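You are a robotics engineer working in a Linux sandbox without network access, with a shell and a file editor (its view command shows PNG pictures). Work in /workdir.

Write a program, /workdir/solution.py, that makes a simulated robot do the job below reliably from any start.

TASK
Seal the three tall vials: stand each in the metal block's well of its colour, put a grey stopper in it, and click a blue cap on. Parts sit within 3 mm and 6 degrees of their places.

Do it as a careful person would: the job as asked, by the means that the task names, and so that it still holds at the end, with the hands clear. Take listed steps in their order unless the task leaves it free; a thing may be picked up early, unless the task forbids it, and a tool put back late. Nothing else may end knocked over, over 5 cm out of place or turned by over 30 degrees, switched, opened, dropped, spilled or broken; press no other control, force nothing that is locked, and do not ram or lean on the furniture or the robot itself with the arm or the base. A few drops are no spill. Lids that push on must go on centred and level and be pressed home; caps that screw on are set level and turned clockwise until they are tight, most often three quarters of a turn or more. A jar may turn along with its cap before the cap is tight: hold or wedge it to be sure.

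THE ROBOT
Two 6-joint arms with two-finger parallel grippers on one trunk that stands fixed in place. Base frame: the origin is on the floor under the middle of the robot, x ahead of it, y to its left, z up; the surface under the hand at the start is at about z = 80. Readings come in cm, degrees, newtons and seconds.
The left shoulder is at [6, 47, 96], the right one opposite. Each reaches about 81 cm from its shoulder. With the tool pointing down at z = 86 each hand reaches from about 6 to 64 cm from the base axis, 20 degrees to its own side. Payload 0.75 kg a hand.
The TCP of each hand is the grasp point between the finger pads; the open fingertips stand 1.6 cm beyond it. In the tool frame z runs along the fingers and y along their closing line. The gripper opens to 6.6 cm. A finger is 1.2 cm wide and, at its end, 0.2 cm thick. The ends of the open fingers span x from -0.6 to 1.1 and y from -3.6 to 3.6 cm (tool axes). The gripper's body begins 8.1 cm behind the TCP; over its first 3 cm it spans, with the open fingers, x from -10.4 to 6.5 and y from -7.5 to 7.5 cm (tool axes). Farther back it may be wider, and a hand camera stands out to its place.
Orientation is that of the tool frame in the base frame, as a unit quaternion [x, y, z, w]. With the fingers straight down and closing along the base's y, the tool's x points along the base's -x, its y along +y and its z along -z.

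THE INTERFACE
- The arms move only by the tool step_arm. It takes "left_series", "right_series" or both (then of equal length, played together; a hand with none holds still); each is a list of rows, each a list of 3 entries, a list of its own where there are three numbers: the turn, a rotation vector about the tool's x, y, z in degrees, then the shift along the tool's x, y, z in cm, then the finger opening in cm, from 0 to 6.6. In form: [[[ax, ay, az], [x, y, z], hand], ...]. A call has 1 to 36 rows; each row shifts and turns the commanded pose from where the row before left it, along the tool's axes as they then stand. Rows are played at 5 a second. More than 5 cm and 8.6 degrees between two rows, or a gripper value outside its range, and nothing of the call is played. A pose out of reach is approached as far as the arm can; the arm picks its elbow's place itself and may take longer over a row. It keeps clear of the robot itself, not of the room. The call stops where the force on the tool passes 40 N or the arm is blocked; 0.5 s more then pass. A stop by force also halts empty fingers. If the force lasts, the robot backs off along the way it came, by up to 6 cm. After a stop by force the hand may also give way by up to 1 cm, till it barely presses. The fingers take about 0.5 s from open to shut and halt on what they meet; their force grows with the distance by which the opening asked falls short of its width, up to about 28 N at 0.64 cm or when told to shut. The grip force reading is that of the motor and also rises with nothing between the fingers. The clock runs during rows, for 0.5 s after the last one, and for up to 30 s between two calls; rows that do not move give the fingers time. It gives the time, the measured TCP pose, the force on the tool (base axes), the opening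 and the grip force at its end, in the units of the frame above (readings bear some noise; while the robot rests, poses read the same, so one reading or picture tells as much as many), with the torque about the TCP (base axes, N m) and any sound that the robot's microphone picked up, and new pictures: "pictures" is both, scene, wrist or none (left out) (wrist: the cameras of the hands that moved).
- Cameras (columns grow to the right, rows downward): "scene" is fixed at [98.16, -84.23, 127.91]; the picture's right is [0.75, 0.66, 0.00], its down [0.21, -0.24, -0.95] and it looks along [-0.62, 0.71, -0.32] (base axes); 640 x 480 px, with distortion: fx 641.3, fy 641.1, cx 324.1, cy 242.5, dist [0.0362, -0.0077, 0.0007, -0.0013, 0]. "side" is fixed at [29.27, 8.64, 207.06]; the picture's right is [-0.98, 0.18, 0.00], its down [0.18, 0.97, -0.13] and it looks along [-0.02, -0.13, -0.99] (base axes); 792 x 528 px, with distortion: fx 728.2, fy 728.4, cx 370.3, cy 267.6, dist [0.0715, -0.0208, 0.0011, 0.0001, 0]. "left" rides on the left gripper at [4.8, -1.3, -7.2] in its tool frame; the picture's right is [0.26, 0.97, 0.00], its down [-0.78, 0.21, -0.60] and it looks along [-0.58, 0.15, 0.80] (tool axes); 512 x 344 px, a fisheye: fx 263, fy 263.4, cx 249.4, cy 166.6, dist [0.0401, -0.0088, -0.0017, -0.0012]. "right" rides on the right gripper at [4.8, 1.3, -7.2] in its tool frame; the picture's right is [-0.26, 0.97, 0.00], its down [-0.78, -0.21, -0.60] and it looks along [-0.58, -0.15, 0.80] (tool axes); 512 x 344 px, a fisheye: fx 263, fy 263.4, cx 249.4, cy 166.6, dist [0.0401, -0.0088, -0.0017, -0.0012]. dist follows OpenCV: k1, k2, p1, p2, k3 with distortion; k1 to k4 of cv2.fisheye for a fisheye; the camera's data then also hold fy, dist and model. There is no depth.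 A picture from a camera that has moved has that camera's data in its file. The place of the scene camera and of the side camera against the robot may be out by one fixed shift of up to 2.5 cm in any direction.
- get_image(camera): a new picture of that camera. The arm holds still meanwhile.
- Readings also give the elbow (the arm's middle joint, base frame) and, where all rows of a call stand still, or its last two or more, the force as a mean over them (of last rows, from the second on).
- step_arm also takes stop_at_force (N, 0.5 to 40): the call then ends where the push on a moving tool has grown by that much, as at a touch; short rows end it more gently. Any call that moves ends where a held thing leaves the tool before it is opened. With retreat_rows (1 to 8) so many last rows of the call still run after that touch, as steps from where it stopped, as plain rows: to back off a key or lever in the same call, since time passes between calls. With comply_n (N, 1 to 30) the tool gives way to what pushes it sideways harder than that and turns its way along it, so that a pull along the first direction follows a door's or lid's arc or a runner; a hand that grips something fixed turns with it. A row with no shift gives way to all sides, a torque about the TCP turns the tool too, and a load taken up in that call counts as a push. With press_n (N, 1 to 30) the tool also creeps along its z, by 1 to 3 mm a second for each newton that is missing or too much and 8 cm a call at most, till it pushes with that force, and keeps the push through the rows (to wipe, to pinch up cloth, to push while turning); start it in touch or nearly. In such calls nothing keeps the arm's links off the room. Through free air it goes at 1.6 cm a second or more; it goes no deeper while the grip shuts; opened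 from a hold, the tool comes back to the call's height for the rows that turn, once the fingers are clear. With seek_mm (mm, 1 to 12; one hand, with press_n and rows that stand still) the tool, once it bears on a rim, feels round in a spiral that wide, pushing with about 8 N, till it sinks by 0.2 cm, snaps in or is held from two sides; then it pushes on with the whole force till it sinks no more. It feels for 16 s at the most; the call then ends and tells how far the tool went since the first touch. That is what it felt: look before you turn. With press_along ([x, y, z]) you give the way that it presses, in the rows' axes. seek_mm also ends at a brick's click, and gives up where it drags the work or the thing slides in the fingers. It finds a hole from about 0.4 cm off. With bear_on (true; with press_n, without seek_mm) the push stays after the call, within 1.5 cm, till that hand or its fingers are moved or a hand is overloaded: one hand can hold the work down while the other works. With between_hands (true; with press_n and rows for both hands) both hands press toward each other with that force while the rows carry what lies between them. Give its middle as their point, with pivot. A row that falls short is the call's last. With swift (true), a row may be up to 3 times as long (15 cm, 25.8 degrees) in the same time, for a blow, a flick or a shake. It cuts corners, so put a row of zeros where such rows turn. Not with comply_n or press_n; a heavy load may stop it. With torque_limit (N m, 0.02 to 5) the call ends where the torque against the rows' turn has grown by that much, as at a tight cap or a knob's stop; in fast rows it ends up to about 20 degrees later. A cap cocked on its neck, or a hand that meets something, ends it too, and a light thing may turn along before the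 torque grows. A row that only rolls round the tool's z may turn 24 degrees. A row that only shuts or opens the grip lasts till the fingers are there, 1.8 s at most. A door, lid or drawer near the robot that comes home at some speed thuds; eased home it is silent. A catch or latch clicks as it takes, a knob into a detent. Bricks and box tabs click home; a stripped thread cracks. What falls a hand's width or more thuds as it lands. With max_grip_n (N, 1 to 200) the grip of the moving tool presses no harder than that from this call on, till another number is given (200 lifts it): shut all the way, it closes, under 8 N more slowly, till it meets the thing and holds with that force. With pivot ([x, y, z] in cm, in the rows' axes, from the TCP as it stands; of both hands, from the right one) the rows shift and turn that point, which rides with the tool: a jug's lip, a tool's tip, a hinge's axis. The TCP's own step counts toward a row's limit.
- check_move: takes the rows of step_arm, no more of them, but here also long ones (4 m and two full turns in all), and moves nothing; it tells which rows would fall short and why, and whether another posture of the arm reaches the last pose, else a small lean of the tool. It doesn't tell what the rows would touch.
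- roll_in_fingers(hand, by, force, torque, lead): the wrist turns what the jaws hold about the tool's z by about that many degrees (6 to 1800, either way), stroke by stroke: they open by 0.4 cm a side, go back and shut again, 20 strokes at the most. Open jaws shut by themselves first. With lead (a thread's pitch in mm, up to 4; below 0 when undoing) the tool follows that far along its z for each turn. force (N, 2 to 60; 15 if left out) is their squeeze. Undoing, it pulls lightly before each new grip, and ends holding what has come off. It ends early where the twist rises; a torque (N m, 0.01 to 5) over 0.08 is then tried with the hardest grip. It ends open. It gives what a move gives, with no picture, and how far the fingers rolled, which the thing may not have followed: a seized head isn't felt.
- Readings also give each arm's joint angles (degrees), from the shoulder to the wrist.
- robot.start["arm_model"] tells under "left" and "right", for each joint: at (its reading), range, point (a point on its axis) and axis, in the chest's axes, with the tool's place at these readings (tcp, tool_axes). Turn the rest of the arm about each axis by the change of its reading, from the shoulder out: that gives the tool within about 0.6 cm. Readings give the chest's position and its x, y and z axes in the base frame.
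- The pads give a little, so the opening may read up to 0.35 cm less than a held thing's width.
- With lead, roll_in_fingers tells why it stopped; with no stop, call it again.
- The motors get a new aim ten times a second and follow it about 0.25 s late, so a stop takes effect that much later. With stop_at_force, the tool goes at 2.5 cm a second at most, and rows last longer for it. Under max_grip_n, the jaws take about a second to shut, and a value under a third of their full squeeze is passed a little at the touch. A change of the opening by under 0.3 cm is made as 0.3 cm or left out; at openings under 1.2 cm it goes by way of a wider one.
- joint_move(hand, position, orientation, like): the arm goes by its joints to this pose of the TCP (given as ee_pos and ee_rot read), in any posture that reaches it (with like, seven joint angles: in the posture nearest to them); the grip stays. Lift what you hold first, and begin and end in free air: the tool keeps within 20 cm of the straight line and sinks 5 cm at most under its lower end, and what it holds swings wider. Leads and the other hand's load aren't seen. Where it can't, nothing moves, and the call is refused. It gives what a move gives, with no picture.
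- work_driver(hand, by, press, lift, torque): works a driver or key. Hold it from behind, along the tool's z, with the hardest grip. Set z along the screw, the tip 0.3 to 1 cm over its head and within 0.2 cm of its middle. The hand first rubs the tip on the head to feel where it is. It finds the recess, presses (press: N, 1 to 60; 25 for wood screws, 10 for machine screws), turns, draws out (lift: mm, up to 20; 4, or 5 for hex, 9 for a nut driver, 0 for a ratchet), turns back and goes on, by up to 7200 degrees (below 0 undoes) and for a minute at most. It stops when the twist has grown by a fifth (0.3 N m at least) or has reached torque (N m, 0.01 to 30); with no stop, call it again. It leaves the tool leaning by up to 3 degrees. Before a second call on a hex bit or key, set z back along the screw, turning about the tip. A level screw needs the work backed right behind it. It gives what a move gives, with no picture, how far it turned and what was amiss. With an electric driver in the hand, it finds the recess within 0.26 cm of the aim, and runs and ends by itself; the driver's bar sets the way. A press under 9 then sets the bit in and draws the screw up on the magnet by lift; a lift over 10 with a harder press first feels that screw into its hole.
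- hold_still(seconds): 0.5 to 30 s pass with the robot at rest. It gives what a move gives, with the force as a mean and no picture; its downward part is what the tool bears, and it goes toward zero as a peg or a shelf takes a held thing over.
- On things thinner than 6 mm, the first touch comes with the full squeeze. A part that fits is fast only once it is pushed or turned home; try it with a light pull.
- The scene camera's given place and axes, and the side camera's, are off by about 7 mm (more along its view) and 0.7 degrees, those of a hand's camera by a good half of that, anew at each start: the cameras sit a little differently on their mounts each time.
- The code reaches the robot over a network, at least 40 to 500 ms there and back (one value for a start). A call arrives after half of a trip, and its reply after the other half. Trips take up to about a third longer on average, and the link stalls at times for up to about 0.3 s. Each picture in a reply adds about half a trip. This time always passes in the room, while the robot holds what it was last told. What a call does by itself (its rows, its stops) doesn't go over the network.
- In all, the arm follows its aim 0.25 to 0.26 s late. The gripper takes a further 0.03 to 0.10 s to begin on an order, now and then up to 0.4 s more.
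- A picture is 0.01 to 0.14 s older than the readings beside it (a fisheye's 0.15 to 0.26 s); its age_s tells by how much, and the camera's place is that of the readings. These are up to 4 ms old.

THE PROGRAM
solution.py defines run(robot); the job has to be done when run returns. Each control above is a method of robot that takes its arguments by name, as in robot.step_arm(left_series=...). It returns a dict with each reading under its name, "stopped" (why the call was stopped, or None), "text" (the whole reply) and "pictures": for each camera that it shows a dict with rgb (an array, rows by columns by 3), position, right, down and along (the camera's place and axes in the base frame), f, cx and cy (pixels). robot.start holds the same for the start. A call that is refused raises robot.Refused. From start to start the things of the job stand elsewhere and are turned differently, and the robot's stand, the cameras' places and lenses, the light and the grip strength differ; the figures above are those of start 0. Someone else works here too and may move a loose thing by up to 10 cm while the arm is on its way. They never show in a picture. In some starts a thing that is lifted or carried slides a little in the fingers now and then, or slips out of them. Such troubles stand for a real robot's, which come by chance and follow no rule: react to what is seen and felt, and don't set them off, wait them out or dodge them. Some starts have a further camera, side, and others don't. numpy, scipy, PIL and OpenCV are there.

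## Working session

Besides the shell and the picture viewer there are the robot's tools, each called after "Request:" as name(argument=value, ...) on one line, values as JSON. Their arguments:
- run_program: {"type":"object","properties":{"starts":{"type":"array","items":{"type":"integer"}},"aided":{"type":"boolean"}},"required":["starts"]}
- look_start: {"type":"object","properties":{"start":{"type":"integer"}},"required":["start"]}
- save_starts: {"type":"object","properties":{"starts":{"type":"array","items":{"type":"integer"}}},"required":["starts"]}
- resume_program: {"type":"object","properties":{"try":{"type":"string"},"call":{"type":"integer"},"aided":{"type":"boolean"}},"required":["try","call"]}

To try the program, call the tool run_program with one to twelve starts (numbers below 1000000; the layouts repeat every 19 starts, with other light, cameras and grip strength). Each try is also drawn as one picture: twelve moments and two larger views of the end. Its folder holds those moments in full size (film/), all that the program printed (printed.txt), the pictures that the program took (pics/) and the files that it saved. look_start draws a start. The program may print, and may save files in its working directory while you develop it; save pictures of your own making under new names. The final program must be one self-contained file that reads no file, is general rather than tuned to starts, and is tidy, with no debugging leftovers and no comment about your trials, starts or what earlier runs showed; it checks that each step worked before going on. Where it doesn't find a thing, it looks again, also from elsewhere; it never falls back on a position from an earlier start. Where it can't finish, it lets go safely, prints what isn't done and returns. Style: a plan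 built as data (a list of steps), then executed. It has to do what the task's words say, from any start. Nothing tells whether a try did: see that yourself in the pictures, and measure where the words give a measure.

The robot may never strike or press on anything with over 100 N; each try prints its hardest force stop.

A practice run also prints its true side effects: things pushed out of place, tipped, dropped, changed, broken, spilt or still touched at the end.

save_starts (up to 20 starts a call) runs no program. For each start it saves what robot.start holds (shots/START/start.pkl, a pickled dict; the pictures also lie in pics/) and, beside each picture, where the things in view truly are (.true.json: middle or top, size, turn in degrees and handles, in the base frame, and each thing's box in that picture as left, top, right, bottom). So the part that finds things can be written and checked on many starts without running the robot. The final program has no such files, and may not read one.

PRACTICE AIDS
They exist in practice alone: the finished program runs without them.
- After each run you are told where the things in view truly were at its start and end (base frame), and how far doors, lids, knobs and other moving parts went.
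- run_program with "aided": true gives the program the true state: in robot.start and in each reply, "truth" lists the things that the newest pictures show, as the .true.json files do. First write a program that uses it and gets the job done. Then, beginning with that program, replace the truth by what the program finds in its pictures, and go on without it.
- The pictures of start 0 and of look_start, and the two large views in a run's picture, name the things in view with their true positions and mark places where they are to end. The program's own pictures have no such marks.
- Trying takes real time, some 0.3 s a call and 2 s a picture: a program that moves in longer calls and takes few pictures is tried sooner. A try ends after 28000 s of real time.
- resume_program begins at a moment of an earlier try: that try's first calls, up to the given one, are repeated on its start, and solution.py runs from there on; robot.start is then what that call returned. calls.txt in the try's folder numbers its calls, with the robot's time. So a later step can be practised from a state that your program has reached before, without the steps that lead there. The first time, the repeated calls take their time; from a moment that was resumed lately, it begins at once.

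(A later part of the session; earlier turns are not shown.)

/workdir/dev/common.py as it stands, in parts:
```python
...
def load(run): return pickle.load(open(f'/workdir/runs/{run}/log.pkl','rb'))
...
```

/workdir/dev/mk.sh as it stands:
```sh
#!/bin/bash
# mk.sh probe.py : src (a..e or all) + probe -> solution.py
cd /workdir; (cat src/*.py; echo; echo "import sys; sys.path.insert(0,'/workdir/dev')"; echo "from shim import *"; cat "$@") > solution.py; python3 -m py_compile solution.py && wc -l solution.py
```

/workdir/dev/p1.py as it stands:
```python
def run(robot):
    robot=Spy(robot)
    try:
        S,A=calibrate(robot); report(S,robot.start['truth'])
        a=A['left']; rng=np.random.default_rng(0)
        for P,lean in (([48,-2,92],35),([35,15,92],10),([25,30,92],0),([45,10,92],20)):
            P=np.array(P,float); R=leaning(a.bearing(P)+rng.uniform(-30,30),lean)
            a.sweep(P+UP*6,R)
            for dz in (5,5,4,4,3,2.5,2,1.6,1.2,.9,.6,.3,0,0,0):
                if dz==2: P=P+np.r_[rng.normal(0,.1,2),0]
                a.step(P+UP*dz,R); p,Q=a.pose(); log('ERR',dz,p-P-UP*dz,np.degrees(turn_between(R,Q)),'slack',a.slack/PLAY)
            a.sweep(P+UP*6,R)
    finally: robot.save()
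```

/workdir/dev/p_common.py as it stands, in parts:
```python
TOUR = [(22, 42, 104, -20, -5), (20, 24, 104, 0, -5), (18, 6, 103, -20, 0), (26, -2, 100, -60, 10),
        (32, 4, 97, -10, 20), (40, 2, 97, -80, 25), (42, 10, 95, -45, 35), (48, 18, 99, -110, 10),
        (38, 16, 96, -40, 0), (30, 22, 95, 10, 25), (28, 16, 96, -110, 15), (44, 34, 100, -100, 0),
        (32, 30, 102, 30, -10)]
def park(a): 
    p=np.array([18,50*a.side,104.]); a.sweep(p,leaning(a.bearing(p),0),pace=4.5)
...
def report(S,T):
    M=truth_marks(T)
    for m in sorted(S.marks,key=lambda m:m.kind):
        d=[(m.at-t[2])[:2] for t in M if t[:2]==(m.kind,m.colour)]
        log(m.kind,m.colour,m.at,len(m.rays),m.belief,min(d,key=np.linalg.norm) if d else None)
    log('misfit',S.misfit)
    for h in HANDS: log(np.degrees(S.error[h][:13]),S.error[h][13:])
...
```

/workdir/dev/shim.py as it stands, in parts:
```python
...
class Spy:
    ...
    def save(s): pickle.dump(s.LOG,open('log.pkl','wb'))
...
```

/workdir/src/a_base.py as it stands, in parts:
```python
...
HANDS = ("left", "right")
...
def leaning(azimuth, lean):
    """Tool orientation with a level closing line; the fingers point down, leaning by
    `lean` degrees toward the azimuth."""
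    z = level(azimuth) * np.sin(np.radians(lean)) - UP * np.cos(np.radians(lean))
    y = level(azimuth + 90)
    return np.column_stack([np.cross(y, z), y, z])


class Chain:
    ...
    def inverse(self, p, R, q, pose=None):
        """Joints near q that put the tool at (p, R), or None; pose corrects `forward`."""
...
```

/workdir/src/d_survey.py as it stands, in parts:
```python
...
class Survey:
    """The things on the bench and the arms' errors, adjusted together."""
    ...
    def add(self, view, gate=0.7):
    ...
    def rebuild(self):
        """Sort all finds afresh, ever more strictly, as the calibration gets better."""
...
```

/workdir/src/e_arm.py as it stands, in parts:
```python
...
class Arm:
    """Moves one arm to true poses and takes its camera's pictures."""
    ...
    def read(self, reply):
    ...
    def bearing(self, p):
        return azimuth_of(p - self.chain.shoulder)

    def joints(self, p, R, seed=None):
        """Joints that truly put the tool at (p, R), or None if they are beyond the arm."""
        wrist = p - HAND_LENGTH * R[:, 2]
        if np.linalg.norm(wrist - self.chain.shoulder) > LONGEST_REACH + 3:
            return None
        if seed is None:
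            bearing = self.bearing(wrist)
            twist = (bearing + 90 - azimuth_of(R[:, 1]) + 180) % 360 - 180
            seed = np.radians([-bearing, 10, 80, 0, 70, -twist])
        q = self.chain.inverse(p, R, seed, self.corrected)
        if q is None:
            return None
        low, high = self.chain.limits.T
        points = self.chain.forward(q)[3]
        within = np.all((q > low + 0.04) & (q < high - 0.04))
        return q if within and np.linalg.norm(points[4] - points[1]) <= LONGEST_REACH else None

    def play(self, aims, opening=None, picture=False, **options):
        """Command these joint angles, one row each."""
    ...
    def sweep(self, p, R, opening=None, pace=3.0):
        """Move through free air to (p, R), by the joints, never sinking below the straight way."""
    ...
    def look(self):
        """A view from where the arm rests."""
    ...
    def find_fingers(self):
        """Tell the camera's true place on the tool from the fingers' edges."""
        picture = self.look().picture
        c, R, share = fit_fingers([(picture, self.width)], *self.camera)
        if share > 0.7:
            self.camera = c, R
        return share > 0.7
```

Request:
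run_program(starts=[0], aided=true)

```text
start 0: the program crashed; ended at 86 s after 45 calls; force stops 0; side effects: none; picture: runs/006_start0/film.png
truly, at the start (base frame, cm): sealing block middle [43.5, -4.6, 81.4], turned -79.0 degrees; wood headspace vial middle [26.7, -12.8, 83.7], turned 30.0 degrees; rubber stopper middle [43.3, -27.0, 80.7], turned 95.0 degrees; cork headspace vial middle [23.8, 13.7, 83.7], turned 160.0 degrees; rubber stopper middle [32.6, -0.9, 80.7], turned 77.0 degrees; resin headspace vial middle [26.2, 7.8, 83.7], turned 40.0 degrees; rubber stopper middle [42.4, 13.3, 80.7], turned 31.0 degrees; snap cap middle [32.6, 6.5, 80.7], turned 54.0 degrees; snap cap middle [23.3, -24.5, 80.7], turned -64.0 degrees; snap cap middle [24.9, -2.3, 80.7], turned 113.0 degrees; vial holder middle [31.5, 20.0, 80.8], turned -90.0 degrees; stopper holder middle [35.0, -18.0, 80.4], turned -90.0 degrees; bowl of water middle [55.0, 25.0, 82.5], turned -90.0 degrees; top drawer middle [49.8, -3.0, 64.1], slid to 0.0 (shut 0.0, open 44.5); bench cloth middle [55.8, -25.2, 80.1], its own corners [[45.5, -15.2, 80.1], [45.6, -34.9, 80.1], [65.4, -34.9, 80.1], [65.3, -15.1, 80.1]], 100% lying open
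truly, at the end (base frame, cm): sealing block middle [43.5, -4.6, 81.4], turned -79.0 degrees; wood headspace vial middle [26.7, -12.8, 83.7], turned 30.0 degrees; rubber stopper middle [43.3, -27.0, 80.7], turned 95.0 degrees; cork headspace vial middle [23.8, 13.7, 83.7], turned 160.0 degrees; rubber stopper middle [32.6, -0.9, 80.7], turned 77.0 degrees; resin headspace vial middle [26.2, 7.8, 83.7], turned 40.0 degrees; rubber stopper middle [42.4, 13.3, 80.7], turned 31.0 degrees; snap cap middle [32.6, 6.5, 80.7], turned 54.0 degrees; snap cap middle [23.3, -24.5, 80.7], turned -64.0 degrees; snap cap middle [24.9, -2.3, 80.7], turned 113.0 degrees; stopper holder middle [35.0, -18.0, 80.4], turned -90.0 degrees; bench cloth middle [55.8, -25.2, 80.1], its own corners [[45.5, -15.2, 80.1], [45.6, -34.9, 80.1], [65.4, -34.9, 80.1], [65.3, -15.1, 80.1]], 100% lying open; top drawer middle [49.8, -3.0, 64.1], slid to 0.0 (shut 0.0, open 44.5); vial holder middle [31.5, 20.0, 80.8], turned -90.0 degrees; stirring rod middle [77.5, -8.0, 80.3], turned -88.0 degrees; sponge middle [69.8, -33.3, 81.6]
truly, parts that move: top drawer slides from 0 (shut) to 445 (open) mm: 0 at the start, 0 to 0 on the way, 0 at the end; balance power key slides from 0 (shut) to 2 (open) mm: -0 at the start, -0 to -0 on the way, -0 at the end; tare key slides from 0 (shut) to 2 (open) mm: -0 at the start, -0 to -0 on the way, -0 at the end
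Traceback (most recent call last):
  File "solution.py", line 788, in run
    S,A=calibrate(robot); report(S,robot.start['truth'])
        ~~~~~~~~~^^^^^^^
  File "solution.py", line 778, in calibrate
    a.sweep(np.array([x,y*a.side,z]),leaning(az*a.side,lean),pace=4.5)
    ~~~~~~~^^^^^^^^^^^^^^^^^^^^^^^^^^^^^^^^^^^^^^^^^^^^^^^^^^^^^^^^^^^
  File "solution.py", line 700, in sweep
    raise Trouble("a place is out of reach")
<run_path>.Trouble: a place is out of reach
```

```bash
cd /workdir; tail -30 runs/006_start0/log.txt | cut -c1-200; cd dev; cat > t15.py <<'E'
from common import *
exec(open('p_common.py').read())
st=pickle.load(open('../shots/0/start.pkl','rb'))
class Rb: start=st
a=Arm(Rb,'left',Survey())
for x,y,z,az,l in TOUR:
    q=a.joints(np.array([x,y,z],float),leaning(az,l)); print((x,y,z,az,l),None if q is None else np.degrees(q))
E
python3 t15.py
```

```text
#26 step l 6  [44.06, 34.24, 99.96] F [-8.7, 2.6, -2.2] w 6.6 0.1 t 52.3  
#27 step l 2 P [44.08, 34.25, 99.99] F [-8.4, 2.6, -3.4] w 6.6 0.1 t 53.3  
cpu 0.4281176499999999 11 30
#28 step l 21  [32.5, 30.54, 101.86] F [7.3, -3.2, 1.7] w 6.6 0.2 t 58.5  
#29 step l 2 P [32.49, 30.54, 101.85] F [7.2, -3.1, 1.8] w 6.6 0.0 t 59.5  
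cpu 0.22880562499999968 3 30
#30 step l 7  [18.25, 50.23, 103.99] F [3.8, -1.0, 4.3] w 6.6 0.0 t 61.7  
#31 step r 6  [21.7, -42.15, 103.66] F [-3.6, -1.3, -3.8] w 6.6 0.0 t 63.5  
#32 step r 2 P [21.77, -42.1, 103.68] F [-4.1, -1.4, -3.9] w 6.6 0.0 t 64.4  
fingers True [ 4.8   1.84 -7.45]
#33 step r 2 P [21.79, -42.09, 103.69] F [-3.3, -1.6, -4.8] w 6.6 0.1 t 65.5  
cpu 0.1577391109999997 1 30
#34 step r 5  [19.72, -24.25, 103.94] F [-3.3, -4.9, -3.8] w 6.6 0.0 t 67.2  
#35 step r 2 P [19.75, -24.16, 103.95] F [-2.8, -5.7, -3.8] w 6.6 0.1 t 68.2  
cpu 0.3357892430000007 5 32
#36 step r 5  [17.44, -6.57, 103.48] F [-2.5, -9.2, -3.7] w 6.6 0.0 t 70.2  
#37 step r 2 P [17.46, -6.48, 103.44] F [-2.9, -9.2, -3.4] w 6.6 0.1 t 71.1  
cpu 0.5349917529999999 11 34
#38 step r 7  [25.86, 1.36, 100.03] F [-5.0, -11.7, -3.0] w 6.6 0.0 t 73.7  
#39 step r 2 P [25.92, 1.43, 100.09] F [-5.8, -11.5, -3.9] w 6.6 0.1 t 74.7  
cpu 0.4909111949999998 11 35
#40 step r 9  [31.75, -4.65, 96.26] F [5.3, 10.8, 0.4] w 6.6 0.0 t 77.6  
#41 step r 2 P [31.75, -4.72, 96.26] F [5.4, 11.0, 1.1] w 6.6 0.1 t 78.5  
cpu 0.5902130640000003 11 36
#42 step r 12  [39.89, -2.69, 97.39] F [-8.5, -8.7, -1.6] w 6.6 0.1 t 82.1  
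#43 step r 2 P [39.9, -2.62, 97.48] F [-8.8, -8.3, -1.4] w 6.6 0.1 t 83.1  
cpu 0.3231012799999995 7 36
#44 step r 7  [41.98, -10.63, 94.5] F [7.1, 7.7, -0.9] w 6.6 0.0 t 85.4  
#45 step r 2 P [41.99, -10.67, 94.5] F [6.6, 7.1, -0.6] w 6.6 0.1 t 86.4  
cpu 0.5188858290000011 7 36
(22, 42, 104, -20, -5) [ 17.62 -33.29 124.11  -0.2   94.23  -2.43]
(20, 24, 104, 0, -5) [ 55.6  -15.   109.97   4.17  87.9   55.31]
(18, 6, 103, -20, 0) [73.68 13.38 78.17  0.04 88.48 53.64]
(26, -2, 100, -60, 10) [68.34 28.38 61.36 -1.45 80.41  8.42]
(32, 4, 97, -10, 20) [ 65.25  21.7   79.59 -17.6   67.99  60.32]
(40, 2, 97, -80, 25) [ 48.44  28.1   70.57  14.7   60.53 -36.5 ]
(42, 10, 95, -45, 35) [ 46.02  13.59 100.75  -1.14  30.72   1.77]
(48, 18, 99, -110, 10) [ 30.81  30.3   60.08   9.79  87.77 -79.45]
(38, 16, 96, -40, 0) [44.1  18.73 83.78  0.01 77.54  4.05]
(30, 22, 95, 10, 25) [ 59.34  -4.03 120.17 -27.81  57.79  83.08]
(28, 16, 96, -110, 15) [ 47.74   2.38 107.91  14.8   63.41 -68.22]
(44, 34, 100, -100, 0) [ 18.91   8.92  90.13  -0.04  80.97 -81.13]
(32, 30, 102, 30, -10) [ 27.75  -5.31 104.38   8.5   86.37  56.77]
```

```bash
cd /workdir/dev; cat >> common.py <<'E'
class Replay:
    """Feeds logged replies back, whatever is asked."""
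    class Refused(Exception): pass
    class End(BaseException): pass
    def __init__(s,run,upto=None): s.L=load(run)[:upto]; s.start=s.L[0][2]; s.n=0
    def __getattr__(s,name):
        def call(**kw):
            s.n+=1
            if s.n>=len(s.L): raise Replay.End()
            assert s.L[s.n][0]==name,(s.n,name,s.L[s.n][0])
            return s.L[s.n][2]
        return call
def views(run,S=None,upto=None):
    """Arms and the views of all picture calls of a run."""
    L=load(run)[:upto]; S=S or Survey()
    class Rb: start=L[0][2]
    A={h:Arm(Rb,h,S) for h in HANDS}; done=set()
    def gen():
        for n,(name,kw,r) in enumerate(L):
            for h in HANDS:
                if n and h+'_series' in kw and h in r.get('pictures',{}):
                    a=A[h]; a.play=lambda *x,**k:a.read(r)
                    if h not in done:
                        if a.find_fingers(): done.add(h)
                        continue
                    yield n,a,a.look()
    return L,S,A,gen()
E
cat > t16.py <<'E'
from common import *
import time
log=print
exec(open('p_common.py').read())
L,S,A,G=views('006_start0')
for n,a,v in G:
    S.add(v,gate=2.5); print(n,a.hand,len(v.found),len(S.marks),round(getattr(S,'misfit',0),2),np.degrees(S.error[a.hand][:6]))
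print(a.joints(np.array([48,-18,99.]),leaning(110,10)))
S.rebuild(); report(S,L[0][2]['truth'])
E
python3 t16.py
```

```text
5 left 1 1 0 [0. 0. 0. 0. 0. 0.]
7 left 5 6 0 [0. 0. 0. 0. 0. 0.]
9 left 11 14 0.1 [-0.    0.05  0.02  1.43 -0.11  0.97]
11 left 11 18 0.17 [-0.   -0.16  0.08  1.35  0.02  1.12]
13 left 10 19 0.2 [ 0.   -0.03 -0.08  1.36  0.13  1.05]
15 left 6 19 0.24 [ 0.   -0.06 -0.08  1.27  0.09  1.07]
17 left 7 21 0.42 [ 0.01 -0.28  0.03  1.34 -0.01  1.07]
19 left 9 22 0.36 [ 0.01 -0.27  0.1   1.3   0.02  1.09]
21 left 4 22 0.37 [ 0.01 -0.31 -0.02  1.31  0.06  1.1 ]
23 left 5 24 0.35 [ 0.01 -0.2   0.07  1.32  0.02  1.1 ]
25 left 10 26 0.45 [ 0.01 -0.27  0.16  1.31  0.01  1.11]
27 left 11 30 0.42 [ 0.   -0.16  0.18  1.3  -0.01  1.14]
29 left 3 30 0.4 [ 0.   -0.26  0.3   1.31 -0.    1.14]
33 right 1 30 0.39 [-0.14  0.02  0.03 -0.62  0.17  0.36]
35 right 5 32 0.4 [ 0.61  0.33  0.27 -3.16 -1.84 -2.36]
37 right 11 34 0.38 [ 1.56  0.22  0.28 -3.88 -1.61 -1.42]
39 right 11 35 0.4 [ 1.52 -0.04  0.25 -4.16 -1.8  -1.59]
41 right 11 36 0.45 [ 1.49  0.14  0.06 -4.17 -1.51 -1.65]
43 right 7 36 0.44 [ 1.49  0.21 -0.13 -4.22 -1.42 -1.72]
45 right 7 36 0.43 [ 1.52  0.17 -0.03 -4.28 -1.4  -1.71]
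None
cap blue [25.13 -2.41 80.71] 8 4 [ 0.23 -0.11]
cap blue [32.8   6.48 80.71] 8 4 [ 0.2  -0.02]
cap blue [ 23.7  -24.66  80.71] 3 2.5 [ 0.4  -0.16]
large hole dark [31.63 19.92 81.6 ] 7 3.5 [ 0.13 -0.08]
large hole dark [31.6  25.42 81.6 ] 8 4 [ 0.1  -0.18]
large hole dark [31.66 14.42 81.6 ] 8 4 [0.16 0.02]
large hole dark [75.55 28.54 81.6 ] 1 1.0 [44.05  2.94]
large hole dark [84.35  5.33 81.6 ] 2 2.0 [52.85 -9.07]
large hole dark [62.45 37.98 81.6 ] 1 0.5 [30.95 12.38]
large hole dark [62.41 44.02 81.6 ] 1 1.0 [30.91 18.42]
large hole dark [85.41 17.64 81.6 ] 1 1.0 [53.91 -2.36]
large hole dark [85.61 24.34 81.6 ] 1 1.0 [54.11 -1.26]
ring green [43.75 -4.6  82.8 ] 10 4 [0.25 0.  ]
ring red [42.7  0.8 82.8] 14 4 [ 0.27 -0.1 ]
ring yellow [44.8  -9.99 82.8 ] 9 4 [0.23 0.11]
ring red [70.63 10.36 82.8 ] 2 1.5 [28.2   9.46]
small hole dark [ 35.28 -12.53  80.8 ] 6 4 [ 0.28 -0.13]
small hole dark [ 35.3  -18.03  80.8 ] 5 3.5 [ 0.3  -0.03]
small hole dark [ 35.32 -23.55  80.8 ] 3 2.0 [0.32 0.05]
stopper grey [32.79 -0.93 81.17] 9 4 [ 0.19 -0.03]
stopper grey [42.5  13.24 81.17] 14 4 [ 0.1  -0.06]
stopper grey [ 43.62 -26.96  81.17] 6 4 [0.32 0.04]
stopper grey [ 42.83 -25.22  81.17] 1 0.0 [-0.47  1.78]
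stopper grey [86.18 28.7  81.17] 1 1.0 [43.78 15.4 ]
stopper grey [75.28 26.48 81.17] 1 1.0 [32.88 13.18]
vial yellow [26.44  7.69 84.7 ] 5 4 [ 0.24 -0.11]
vial red [ 26.97 -12.93  84.7 ] 7 4 [ 0.27 -0.13]
vial green [23.95 13.51 84.7 ] 2 1.0 [ 0.15 -0.19]
misfit 0.3567146616021682
[-0.65 -0.19  0.28  1.3  -0.05  1.14  0.01 -0.04 -0.08  0.07 -0.17 -0.09 -0.11] [ 0.03  0.06 -0.    0.04 -0.13 -0.06]
[ 1.55  0.4  -0.09 -4.32 -1.36 -1.71  0.04 -0.06 -0.36  0.04  0.03 -0.03 -0.12] [ 0.07  0.03  0.03 -0.04  0.13  0.05]
```

```bash
cd /workdir/dev; cat > t16b.py <<'E'
from common import *
L=load('006_start0')
class Rb: start=L[0][2]
a=Arm(Rb,'right',Survey()); print(np.degrees(a.chain.limits), np.degrees(a.q), np.degrees(a.chain.zero))
p=np.array([48,-18,99.]);R=leaning(110,10)
print(a.joints(p,R))
for t in (79,-79): 
    q=a.chain.inverse(p,R,np.radians([-30,10,80,0,70,t]),a.corrected); print(np.degrees(q))
print(L[0][2]['arm_model']['right'])
E
python3 t16b.py
```

```text
[[-175.  175.]
 [-104.   70.]
 [   2.  178.]
 [-175.  175.]
 [-105.  126.]
 [-175.  175.]] [ 48.98  -2.51  78.76   0.11 104.91  48.74] [ 48.95  -2.47  78.75   0.12 104.91  48.72]
None
[ 30.81  30.32  60.06   9.79  87.77 280.54]
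[ 30.81  30.32  60.06   9.79  87.77 -79.46]
{'at': [48.95, -2.47, 0.0, 78.75, 0.12, 104.91, 48.72], 'range': [[-175.0, 175.0], [-104.0, 70.0], [0.0, 0.0], [2.0, 178.0], [-175.0, 175.0], [-105.0, 126.0], [-175.0, 175.0]], 'point': [[6.0, -47.0, -4.81], [6.0, -47.0, 0.0], [6.0, -47.0, 0.0], [9.06, -43.49, 30.23], [21.82, -28.83, 34.97], [28.2, -21.51, 37.34], [28.04, -21.66, 26.87]], 'axis': [[0.0, 0.0, 1.0], [-0.7542, 0.6567, 0.0], [0.0, 0.0, 0.0], [-0.7542, 0.6567, 0.0], [0.6379, 0.7327, 0.2371], [-0.7545, 0.6563, 0.0021], [-0.0152, -0.0144, -0.9998]], 'slides': [False, False, False, False, False, False, False], 'tcp': [27.9, -21.79, 17.37], 'tool_axes': [[-0.9999, -0.0037, 0.0145], [-0.0039, 0.9999, -0.0143], [-0.0145, -0.0144, -0.9998]]}
```

```bash
cd /workdir; sed -i 's/seed = np.radians(\[-bearing, 10, 80, 0, 70, -twist\])/seed = np.radians([-bearing * self.side, 10, 80, 0, 70, -twist * self.side])/' src/e_arm.py; dev/mk.sh dev/p_common.py dev/p1.py
```

```text
797 solution.py
```

Request:
run_program(starts=[0], aided=true)

```text
start 0: the program ran to its end; ended at 197 s after 126 calls; force stops 0; side effects: none; picture: runs/007_start0/film.png
truly, at the start (base frame, cm): sealing block middle [43.5, -4.6, 81.4], turned -79.0 degrees; wood headspace vial middle [26.7, -12.8, 83.7], turned 30.0 degrees; rubber stopper middle [43.3, -27.0, 80.7], turned 95.0 degrees; cork headspace vial middle [23.8, 13.7, 83.7], turned 160.0 degrees; rubber stopper middle [32.6, -0.9, 80.7], turned 77.0 degrees; resin headspace vial middle [26.2, 7.8, 83.7], turned 40.0 degrees; rubber stopper middle [42.4, 13.3, 80.7], turned 31.0 degrees; snap cap middle [32.6, 6.5, 80.7], turned 54.0 degrees; snap cap middle [23.3, -24.5, 80.7], turned -64.0 degrees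; snap cap middle [24.9, -2.3, 80.7], turned 113.0 degrees; vial holder middle [31.5, 20.0, 80.8], turned -90.0 degrees; stopper holder middle [35.0, -18.0, 80.4], turned -90.0 degrees; bowl of water middle [55.0, 25.0, 82.5], turned -90.0 degrees; top drawer middle [49.8, -3.0, 64.1], slid to 0.0 (shut 0.0, open 44.5); bench cloth middle [55.8, -25.2, 80.1], its own corners [[45.5, -15.2, 80.1], [45.6, -34.9, 80.1], [65.4, -34.9, 80.1], [65.3, -15.1, 80.1]], 100% lying open
truly, at the end (base frame, cm): sealing block middle [43.5, -4.6, 81.4], turned -79.0 degrees; wood headspace vial middle [26.7, -12.8, 83.7], turned 30.0 degrees; rubber stopper middle [43.3, -27.0, 80.7], turned 95.0 degrees; cork headspace vial middle [23.8, 13.7, 83.7], turned 160.0 degrees; rubber stopper middle [32.6, -0.9, 80.7], turned 77.0 degrees; resin headspace vial middle [26.2, 7.8, 83.7], turned 40.0 degrees; rubber stopper middle [42.4, 13.3, 80.7], turned 31.0 degrees; snap cap middle [32.6, 6.5, 80.7], turned 54.0 degrees; snap cap middle [23.3, -24.5, 80.7], turned -64.0 degrees; snap cap middle [24.9, -2.3, 80.7], turned 113.0 degrees; vial holder middle [31.5, 20.0, 80.8], turned -90.0 degrees; bowl of water middle [55.0, 25.0, 82.5], turned -90.0 degrees; marker pen middle [73.5, 15.0, 80.9], turned -78.0 degrees; stopper holder middle [35.0, -18.0, 80.4], turned -90.0 degrees; 20 g check weight middle [72.5, 23.5, 81.1], turned -90.0 degrees; top drawer middle [49.8, -3.0, 64.1], slid to 0.0 (shut 0.0, open 44.5)
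truly, parts that move: top drawer slides from 0 (shut) to 445 (open) mm: 0 at the start, 0 to 0 on the way, 0 at the end; balance power key slides from 0 (shut) to 2 (open) mm: -0 at the start, -0 to -0 on the way, -0 at the end; tare key slides from 0 (shut) to 2 (open) mm: -0 at the start, -0 to -0 on the way, -0 at the end
```

```bash
cd /workdir; grep -E "ERR|misfit|rebuild" runs/007_start0/log.txt | cut -c1-200
```

```text
rebuild 0.3500435810000013
misfit 0.6046317504221724
ERR 5 [ 0.09  0.12 -0.77] [0.66 0.02 0.06] slack [-0.97  0.38  0.35  0.44  1.   -0.16]
ERR 5 [-0.21 -0.44  0.11] [-0.11 -0.07 -0.06] slack [-0.3 -1.   0.3  1.  -1.  -1. ]
ERR 4 [-0.2  -0.27 -0.19] [-0.19 -0.08 -0.17] slack [-1.   -1.    0.72  1.    1.   -1.  ]
ERR 4 [ 0.08 -0.12  0.32] [-0.36 -0.22  0.18] slack [-1.   -1.   -0.34  1.    0.56 -1.  ]
ERR 3 [-0.05 -0.03  0.07] [-0.3  -0.05 -0.17] slack [-0.93  1.    0.51  0.53  1.    0.24]
ERR 2.5 [-0.02  0.06 -0.34] [ 0.63 -0.16 -0.36] slack [ 0.82  0.71  0.78  0.04 -0.89  1.  ]
ERR 2 [ 0.05  0.03 -0.19] [ 0.07  0.2  -0.17] slack [-0.64 -1.    1.   -0.03 -1.    1.  ]
ERR 1.6 [ 0.05  0.02 -0.05] [-0.   -0.12  0.12] slack [ 1.   -1.    0.87 -0.36 -0.12 -0.45]
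ERR 1.2 [-0.01 -0.03  0.13] [ 0.14 -0.29  0.3 ] slack [ 0.46  1.    1.    1.   -1.   -1.  ]
ERR 0.9 [0.1  0.02 0.12] [-0.07 -0.21  0.25] slack [-0.98  1.    1.    1.   -0.91 -1.  ]
ERR 0.6 [ 0.02  0.06 -0.06] [-0.4   0.14  0.12] slack [-0.6   1.    0.33 -0.05  1.   -0.82]
ERR 0.3 [ 0.   -0.06 -0.03] [ 0.52 -0.28 -0.46] slack [ 0.69  0.68 -0.44 -0.13 -1.    1.  ]
ERR 0 [-0.04  0.07 -0.15] [-0.05  0.47 -0.19] slack [-0.5  -1.    0.82 -1.   -1.    1.  ]
ERR 0 [-0.03 -0.07 -0.02] [-0.11 -0.   -0.15] slack [ 0.94 -1.   -1.   -1.   -0.    1.  ]
ERR 0 [0.17 0.02 0.14] [-0.14 -0.19  0.14] slack [-0.7  -1.   -0.72 -0.68  1.   -0.71]
ERR 5 [-0.01  0.1   0.32] [-0.16 -0.02  0.03] slack [-0.62 -0.51  1.    0.17 -1.   -0.32]
ERR 5 [-0.15 -0.01 -0.04] [-0.31 -0.07 -0.28] slack [ 0.83  1.    0.3  -0.2   1.    1.  ]
ERR 4 [ 0.08  0.31 -0.18] [ 0.43 -0.07 -0.16] slack [-0.33  1.    0.51 -0.08 -0.8   1.  ]
ERR 4 [ 0.19 -0.17  0.03] [-0.38 -0.15 -0.08] slack [ 1.    0.7  -0.58  0.38  0.28  1.  ]
ERR 3 [-0.24 -0.11 -0.17] [-0.07  0.2  -0.15] slack [0.27 0.98 0.55 0.18 0.31 0.3 ]
ERR 2.5 [-0.06  0.13 -0.22] [ 0.38 -0.15  0.07] slack [-1.    1.    0.43  0.25  0.36 -1.  ]
ERR 2 [ 0.01  0.08 -0.17] [0.09 0.24 0.3 ] slack [-0.67  0.81  0.82  0.74 -0.7  -1.  ]
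ERR 1.6 [-0.1  -0.   -0.16] [-0.01  0.47  0.29] slack [ 1.    0.79  0.87 -0.09 -1.   -1.  ]
ERR 1.2 [ 0.05  0.04 -0.39] [ 0.38 -0.03 -0.21] slack [ 0.87  0.42  0.83 -0.17  0.54 -0.42]
ERR 0.9 [-0.06  0.04 -0.19] [ 0.04  0.1  -0.06] slack [-1.   -1.    0.65  0.79  0.14  0.13]
ERR 0.6 [ 0.    0.03 -0.29] [ 0.12  0.19 -0.05] slack [-0.83  0.6   0.82  0.65  0.03  0.93]
ERR 0.3 [-0.15 -0.05 -0.09] [ 0.05  0.09 -0.2 ] slack [ 0.5  -1.    0.8   0.72 -0.7   0.53]
ERR 0 [-0.09  0.01 -0.22] [ 0.06  0.09 -0.02] slack [-1.    0.86  0.62  0.6   0.42  0.71]
ERR 0 [ 0.07 -0.04  0.17] [-0.31 -0.33  0.25] slack [-0.99 -0.64 -1.    0.85  1.   -0.95]
ERR 0 [ 0.09 -0.05  0.12] [-0.31 -0.33  0.25] slack [-0.96  1.   -1.    0.83  1.   -1.  ]
ERR 5 [-0.14  0.15 -0.23] [0.16 0.22 0.06] slack [ 1.    1.    0.31 -1.   -0.1   1.  ]
ERR 5 [ 0.03  0.03 -0.04] [0.34 0.04 0.16] slack [ 0.76  0.73 -0.86 -0.24  0.18 -1.  ]
ERR 4 [-0.07  0.15 -0.2 ] [0.24 0.43 0.68] slack [-0.32  0.77  0.65  0.67 -1.   -1.  ]
ERR 4 [ 0.06 -0.15  0.39] [-0.85 -0.3   0.2 ] slack [ 1.   -0.29 -0.59 -0.31 -1.   -0.02]
ERR 3 [-0.11  0.06 -0.14] [ 0.4   0.13 -0.37] slack [ 0.34  0.85  0.76 -0.35 -1.   -0.71]
ERR 2.5 [-0.17  0.06 -0.17] [0.04 0.48 0.17] slack [-0.77  0.89  0.62  0.09 -1.   -0.75]
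ERR 2 [-0.1   0.05 -0.23] [ 0.17  0.08 -0.31] slack [ 0.65  0.86  0.47 -0.78  0.65  0.17]
ERR 1.6 [-0.04  0.09 -0.24] [ 0.32  0.15 -0.3 ] slack [-1.    0.64  0.65 -0.56  0.07  0.45]
ERR 1.2 [-0.11  0.04 -0.26] [-0.19  0.43  0.23] slack [-0.34  0.76  0.48 -0.35  0.86  0.52]
ERR 0.9 [ 0.14 -0.2   0.11] [-0.18 -0.3  -0.27] slack [ 0.52  0.84 -0.54 -0.79 -0.43  1.  ]
ERR 0.6 [-0.06  0.14 -0.1 ] [ 0.22  0.17 -0.26] slack [-0.7   0.98  0.72 -0.83 -1.    1.  ]
ERR 0.3 [-0.04  0.12 -0.16] [ 0.23  0.17 -0.24] slack [ 1.    0.81  0.71 -0.8  -0.58  1.  ]
ERR 0 [-0.13  0.06 -0.2 ] [ 0.27  0.27 -0.23] slack [ 0.67  0.72  0.68 -0.93 -0.68  1.  ]
ERR 0 [ 0.27 -0.17  0.37] [-0.48 -0.92  0.48] slack [-1.   -0.4  -0.53 -0.15 -0.01 -1.  ]
ERR 0 [-0.14  0.07 -0.13] [-0.05  0.38  0.64] slack [-0.61  0.97  0.64  0.03  1.   -1.  ]
ERR 5 [-0.1  -0.2  -0.18] [ 0.34  0.18 -0.09] slack [ 0.21  0.38  1.   -0.63 -1.    0.04]
ERR 5 [ 0.1   0.09 -0.49] [ 0.15 -0.03  0.14] slack [-0.71 -1.    0.3  -0.4   1.   -0.42]
ERR 4 [-0.2  -0.03 -0.22] [ 0.38  0.17 -0.27] slack [ 0.39  0.9   0.67 -0.18 -1.   -1.  ]
ERR 4 [ 0.2  -0.24  0.25] [-0.37 -0.79 -0.27] slack [-1.   -1.   -0.59  0.5   1.   -1.  ]
ERR 3 [-0.14  0.04 -0.21] [-0.05  0.36  0.4 ] slack [-1.    0.98  0.58  0.48 -0.78 -1.  ]
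ERR 2.5 [ 0.08  0.15 -0.2 ] [0.31 0.3  0.35] slack [-0.56  0.63  1.   -0.96 -1.   -1.  ]
ERR 2 [-0.17  0.03 -0.37] [ 0.41 -0.21 -0.64] slack [ 0.37 -0.95 -0.09  0.56  1.   -0.46]
ERR 1.6 [-0.05  0.01  0.02] [ 0.26  0.18 -0.1 ] slack [-1.    0.9  -0.71  0.93 -1.    1.  ]
ERR 1.2 [-0.12  0.11 -0.36] [-0.06  0.7   0.21] slack [-0.5   0.8   0.58 -0.5  -0.75  1.  ]
ERR 0.9 [-0.08 -0.01 -0.14] [ 0.08 -0.02  0.15] slack [ 0.65  0.96  0.27 -0.43 -0.23 -1.  ]
ERR 0.6 [ 0.09  0.27 -0.34] [0.11 0.19 0.16] slack [-0.13  0.89  0.35 -1.    0.91 -0.34]
ERR 0.3 [ 0.05 -0.08 -0.11] [ 0.46 -0.08 -0.01] slack [ 0.52  0.43 -0.34  0.62 -0.62 -0.48]
ERR 0 [-0.08  0.11 -0.31] [0.12 0.33 0.3 ] slack [-0.87 -1.    0.6   0.78 -0.56 -1.  ]
ERR 0 [-0.08 -0.16  0.04] [-0.38 -0.07  0.1 ] slack [ 0.61 -0.88 -1.    0.69  0.5  -1.  ]
ERR 0 [ 0.06 -0.03  0.1 ] [-0.46  0.17  0.07] slack [-0.47  1.   -0.89 -0.52  1.    0.78]
```

```bash
cd /workdir; cat > dev/p2.py <<'E'
def run(robot):
    robot=Spy(robot); D=[]
    try:
        S=Survey(); A={h:Arm(robot,h,S) for h in HANDS}
        for a in A.values(): park(a)
        a=A['left']; P=np.array([42,8,97.]); a.sweep(P,leaning(a.bearing(P),15))
        def do(tag,ds):
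            a.play([a.aim+np.radians(d) for d in ds]); D.append((tag,a.aim.copy(),a.q.copy(),a.reply['clock'],len(ds),a.reply))
        def hold(t):
            a.read(robot.hold_still(seconds=t)); D.append(('hold',a.aim.copy(),a.q.copy(),a.reply['clock'],0,a.reply))
        for t in (.5,1,2,4,8,16,30): hold(t)
        for e in (np.eye(6)[0],np.eye(6)[1],np.eye(6)[2],np.array([0,0,0,1,1,1.])):
            for s,n in ((1,8),(-1,14),(1,14)):
                for i in range(n): do('stair',[e*s*.2])
            for t in (.5,2,8,30): hold(t)
            for s in (2,-2,-2,2):
                do('jump',[e*s]); hold(.5)
            for s in (2,-2,-2,2):
                do('ramp',[e*s*k/8 for k in range(1,9)]); hold(.5)
            hold(30)
        pickle.dump(D,open('D.pkl','wb'))
    finally: robot.save()
E
dev/mk.sh dev/p_common.py dev/p2.py
```

```text
806 solution.py
```

Request:
run_program(starts=[0], aided=true)

```text
start 0: the program ran to its end; ended at 564 s after 238 calls; force stops 0; side effects: none; picture: runs/008_start0/film.png
truly, at the start (base frame, cm): sealing block middle [43.5, -4.6, 81.4], turned -79.0 degrees; wood headspace vial middle [26.7, -12.8, 83.7], turned 30.0 degrees; rubber stopper middle [43.3, -27.0, 80.7], turned 95.0 degrees; cork headspace vial middle [23.8, 13.7, 83.7], turned 160.0 degrees; rubber stopper middle [32.6, -0.9, 80.7], turned 77.0 degrees; resin headspace vial middle [26.2, 7.8, 83.7], turned 40.0 degrees; rubber stopper middle [42.4, 13.3, 80.7], turned 31.0 degrees; snap cap middle [32.6, 6.5, 80.7], turned 54.0 degrees; snap cap middle [23.3, -24.5, 80.7], turned -64.0 degrees; snap cap middle [24.9, -2.3, 80.7], turned 113.0 degrees; vial holder middle [31.5, 20.0, 80.8], turned -90.0 degrees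; stopper holder middle [35.0, -18.0, 80.4], turned -90.0 degrees; bowl of water middle [55.0, 25.0, 82.5], turned -90.0 degrees; top drawer middle [49.8, -3.0, 64.1], slid to 0.0 (shut 0.0, open 44.5); bench cloth middle [55.8, -25.2, 80.1], its own corners [[45.5, -15.2, 80.1], [45.6, -34.9, 80.1], [65.4, -34.9, 80.1], [65.3, -15.1, 80.1]], 100% lying open
truly, at the end (base frame, cm): sealing block middle [43.5, -4.6, 81.4], turned -79.0 degrees; wood headspace vial middle [26.7, -12.8, 83.7], turned 30.0 degrees; rubber stopper middle [43.3, -27.0, 80.7], turned 95.0 degrees; cork headspace vial middle [23.8, 13.7, 83.7], turned 160.0 degrees; rubber stopper middle [32.6, -0.9, 80.7], turned 77.0 degrees; resin headspace vial middle [26.2, 7.8, 83.7], turned 40.0 degrees; rubber stopper middle [42.4, 13.3, 80.7], turned 31.0 degrees; snap cap middle [32.6, 6.5, 80.7], turned 54.0 degrees; snap cap middle [23.3, -24.5, 80.7], turned -64.0 degrees; snap cap middle [24.9, -2.3, 80.7], turned 113.0 degrees; vial holder middle [31.5, 20.0, 80.8], turned -90.0 degrees; bowl of water middle [55.0, 25.0, 82.5], turned -90.0 degrees; stopper holder middle [35.0, -18.0, 80.4], turned -90.0 degrees; top drawer middle [49.8, -3.0, 64.1], slid to 0.0 (shut 0.0, open 44.5); marker pen middle [73.5, 15.0, 80.9], turned -78.0 degrees; 20 g check weight middle [72.5, 23.5, 81.1], turned -90.0 degrees
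truly, parts that move: top drawer slides from 0 (shut) to 445 (open) mm: 0 at the start, 0 to 0 on the way, 0 at the end
```

```bash
cd /workdir/dev; cat > t17.py <<'E'
from common import *
D=pickle.load(open('../runs/008_start0/D.pkl','rb'))
a0=D[6][1];q0=D[6][2]
print('rest offset',np.degrees(a0-q0))
for d in D[:7]: print(d[3],np.degrees(d[1]-d[2]))
k=7
for j in ([0],[1],[2],[3,4,5]):
    seg=D[k:k+57];k+=57
    for jj in j:
        print('joint',jj)
        for nm,a,b in (('up',0,8),('down',8,22),('up',22,36),('hold',36,40),('jump',40,48),('ramp',48,57)):
            print('  ',nm,np.array([np.degrees(d[1]-d[2])[jj] for d in seg[a:b]]))
E
python3 t17.py
```

```text
rest offset [ 0.3   0.17 -0.18 -0.38 -0.19  0.3 ]
13.1 [ 0.41  0.61 -0.66 -0.41 -0.15  0.41]
14.6 [ 0.38  0.65 -0.71 -0.36 -0.03  0.42]
17.2 [ 0.38  0.6  -0.58 -0.36 -0.1   0.42]
21.8 [ 0.38  0.46 -0.4  -0.36 -0.14  0.42]
30.3 [ 0.38  0.48 -0.48 -0.43  0.06  0.44]
46.9 [ 0.33  0.36 -0.31 -0.35 -0.13  0.36]
77.4 [ 0.3   0.17 -0.18 -0.38 -0.19  0.3 ]
joint 0
   up [0.46 0.49 0.37 0.24 0.43 0.44 0.41 0.46]
   down [ 0.19 -0.01 -0.21 -0.23 -0.1  -0.14 -0.16 -0.19 -0.13  0.03 -0.08 -0.12 -0.09 -0.12]
   up [0.12 0.28 0.5  0.45 0.46 0.47 0.52 0.43 0.45 0.35 0.3  0.39 0.39 0.39]
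   hold [0.37 0.35 0.31 0.19]
   jump [ 0.16  0.15 -0.13 -0.12 -0.05 -0.04  0.29  0.28]
   ramp [ 0.33  0.3  -0.26 -0.2  -0.15 -0.14  0.36  0.32  0.17]
joint 1
   up [0.11 0.15 0.38 0.32 0.47 0.43 0.13 0.34]
   down [ 0.1  -0.05 -0.26 -0.46 -0.65 -0.94 -1.04 -1.28 -1.13 -1.33 -1.   -0.93 -0.99 -0.92]
   up [-0.69 -0.4  -0.19 -0.03  0.23  0.42  0.59  0.42  0.65  0.54  0.38  0.32  0.42  0.53]
   hold [0.53 0.51 0.41 0.17]
   jump [ 0.61  0.57 -1.22 -1.17 -1.13 -1.11  0.31  0.31]
   ramp [ 0.68  0.47 -1.19 -1.03 -1.4  -1.28  0.24  0.24 -0.03]
joint 2
   up [0.65 0.63 0.21 0.33 0.4  0.47 0.49 0.21]
   down [-0.02 -0.13 -0.25 -0.04 -0.22 -0.53 -0.46 -0.39 -0.28 -0.08 -0.27 -0.32 -0.47 -0.13]
   up [0.16 0.36 0.57 0.28 0.41 0.44 0.61 0.33 0.45 0.28 0.33 0.23 0.49 0.64]
   hold [0.67 0.56 0.32 0.31]
   jump [ 0.65  0.45 -0.4  -0.25 -0.62 -0.58  0.34  0.33]
   ramp [ 0.24  0.27 -0.19 -0.12 -0.58 -0.49  0.27  0.16 -0.15]
joint 3
   up [-0.2  -0.12 -0.25 -0.08 -0.2  -0.25  0.01 -0.05]
   down [-0.38 -0.15 -0.34 -0.1  -0.29 -0.19 -0.33 -0.14 -0.34 -0.4  -0.12 -0.08 -0.36 -0.14]
   up [ 0.06 -0.13 -0.36 -0.15 -0.21 -0.37 -0.14 -0.16 -0.14 -0.31 -0.2  -0.29 -0.21 -0.27]
   hold [-0.27 -0.14 -0.14 -0.31]
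   jump [ 0.17  0.17 -0.32 -0.15 -0.41 -0.36  0.02  0.02]
   ramp [ 0.01  0.02 -0.28 -0.28 -0.3  -0.31 -0.12 -0.12 -0.16]
joint 4
   up [-0.36 -0.14 -0.3  -0.2   0.01 -0.4  -0.05 -0.04]
   down [-0.15 -0.    0.22 -0.5  -0.37 -0.48 -0.55 -0.71 -0.05 -0.4  -0.49 -0.48 -0.49 -0.4 ]
   up [-0.23  0.1  -0.31 -0.11  0.04 -0.24 -0.02  0.17 -0.31 -0.04  0.07 -0.37 -0.09  0.12]
   hold [0.14 0.11 0.15 0.08]
   jump [ 0.25  0.26 -0.57 -0.59 -0.4  -0.29  0.22  0.23]
   ramp [ 0.19  0.19 -0.29 -0.31 -0.28 -0.29  0.13  0.15  0.16]
joint 5
   up [-0.04  0.24  0.55  0.59  0.25  0.47  0.54  0.16]
   down [ 0.09 -0.22 -0.04 -0.17 -0.07 -0.09 -0.41 -0.27 -0.21 -0.22 -0.38 -0.46 -0.49 -0.71]
   up [-0.51 -0.11  0.21  0.4   0.44  0.71  0.64  0.31  0.49  0.63  0.17  0.28  0.55  0.6 ]
   hold [0.6  0.47 0.48 0.49]
   jump [ 0.23  0.2  -0.29 -0.38 -0.14 -0.13  0.4   0.38]
   ramp [ 0.23  0.11 -0.32 -0.32 -0.18 -0.16  0.17  0.17  0.07]
```

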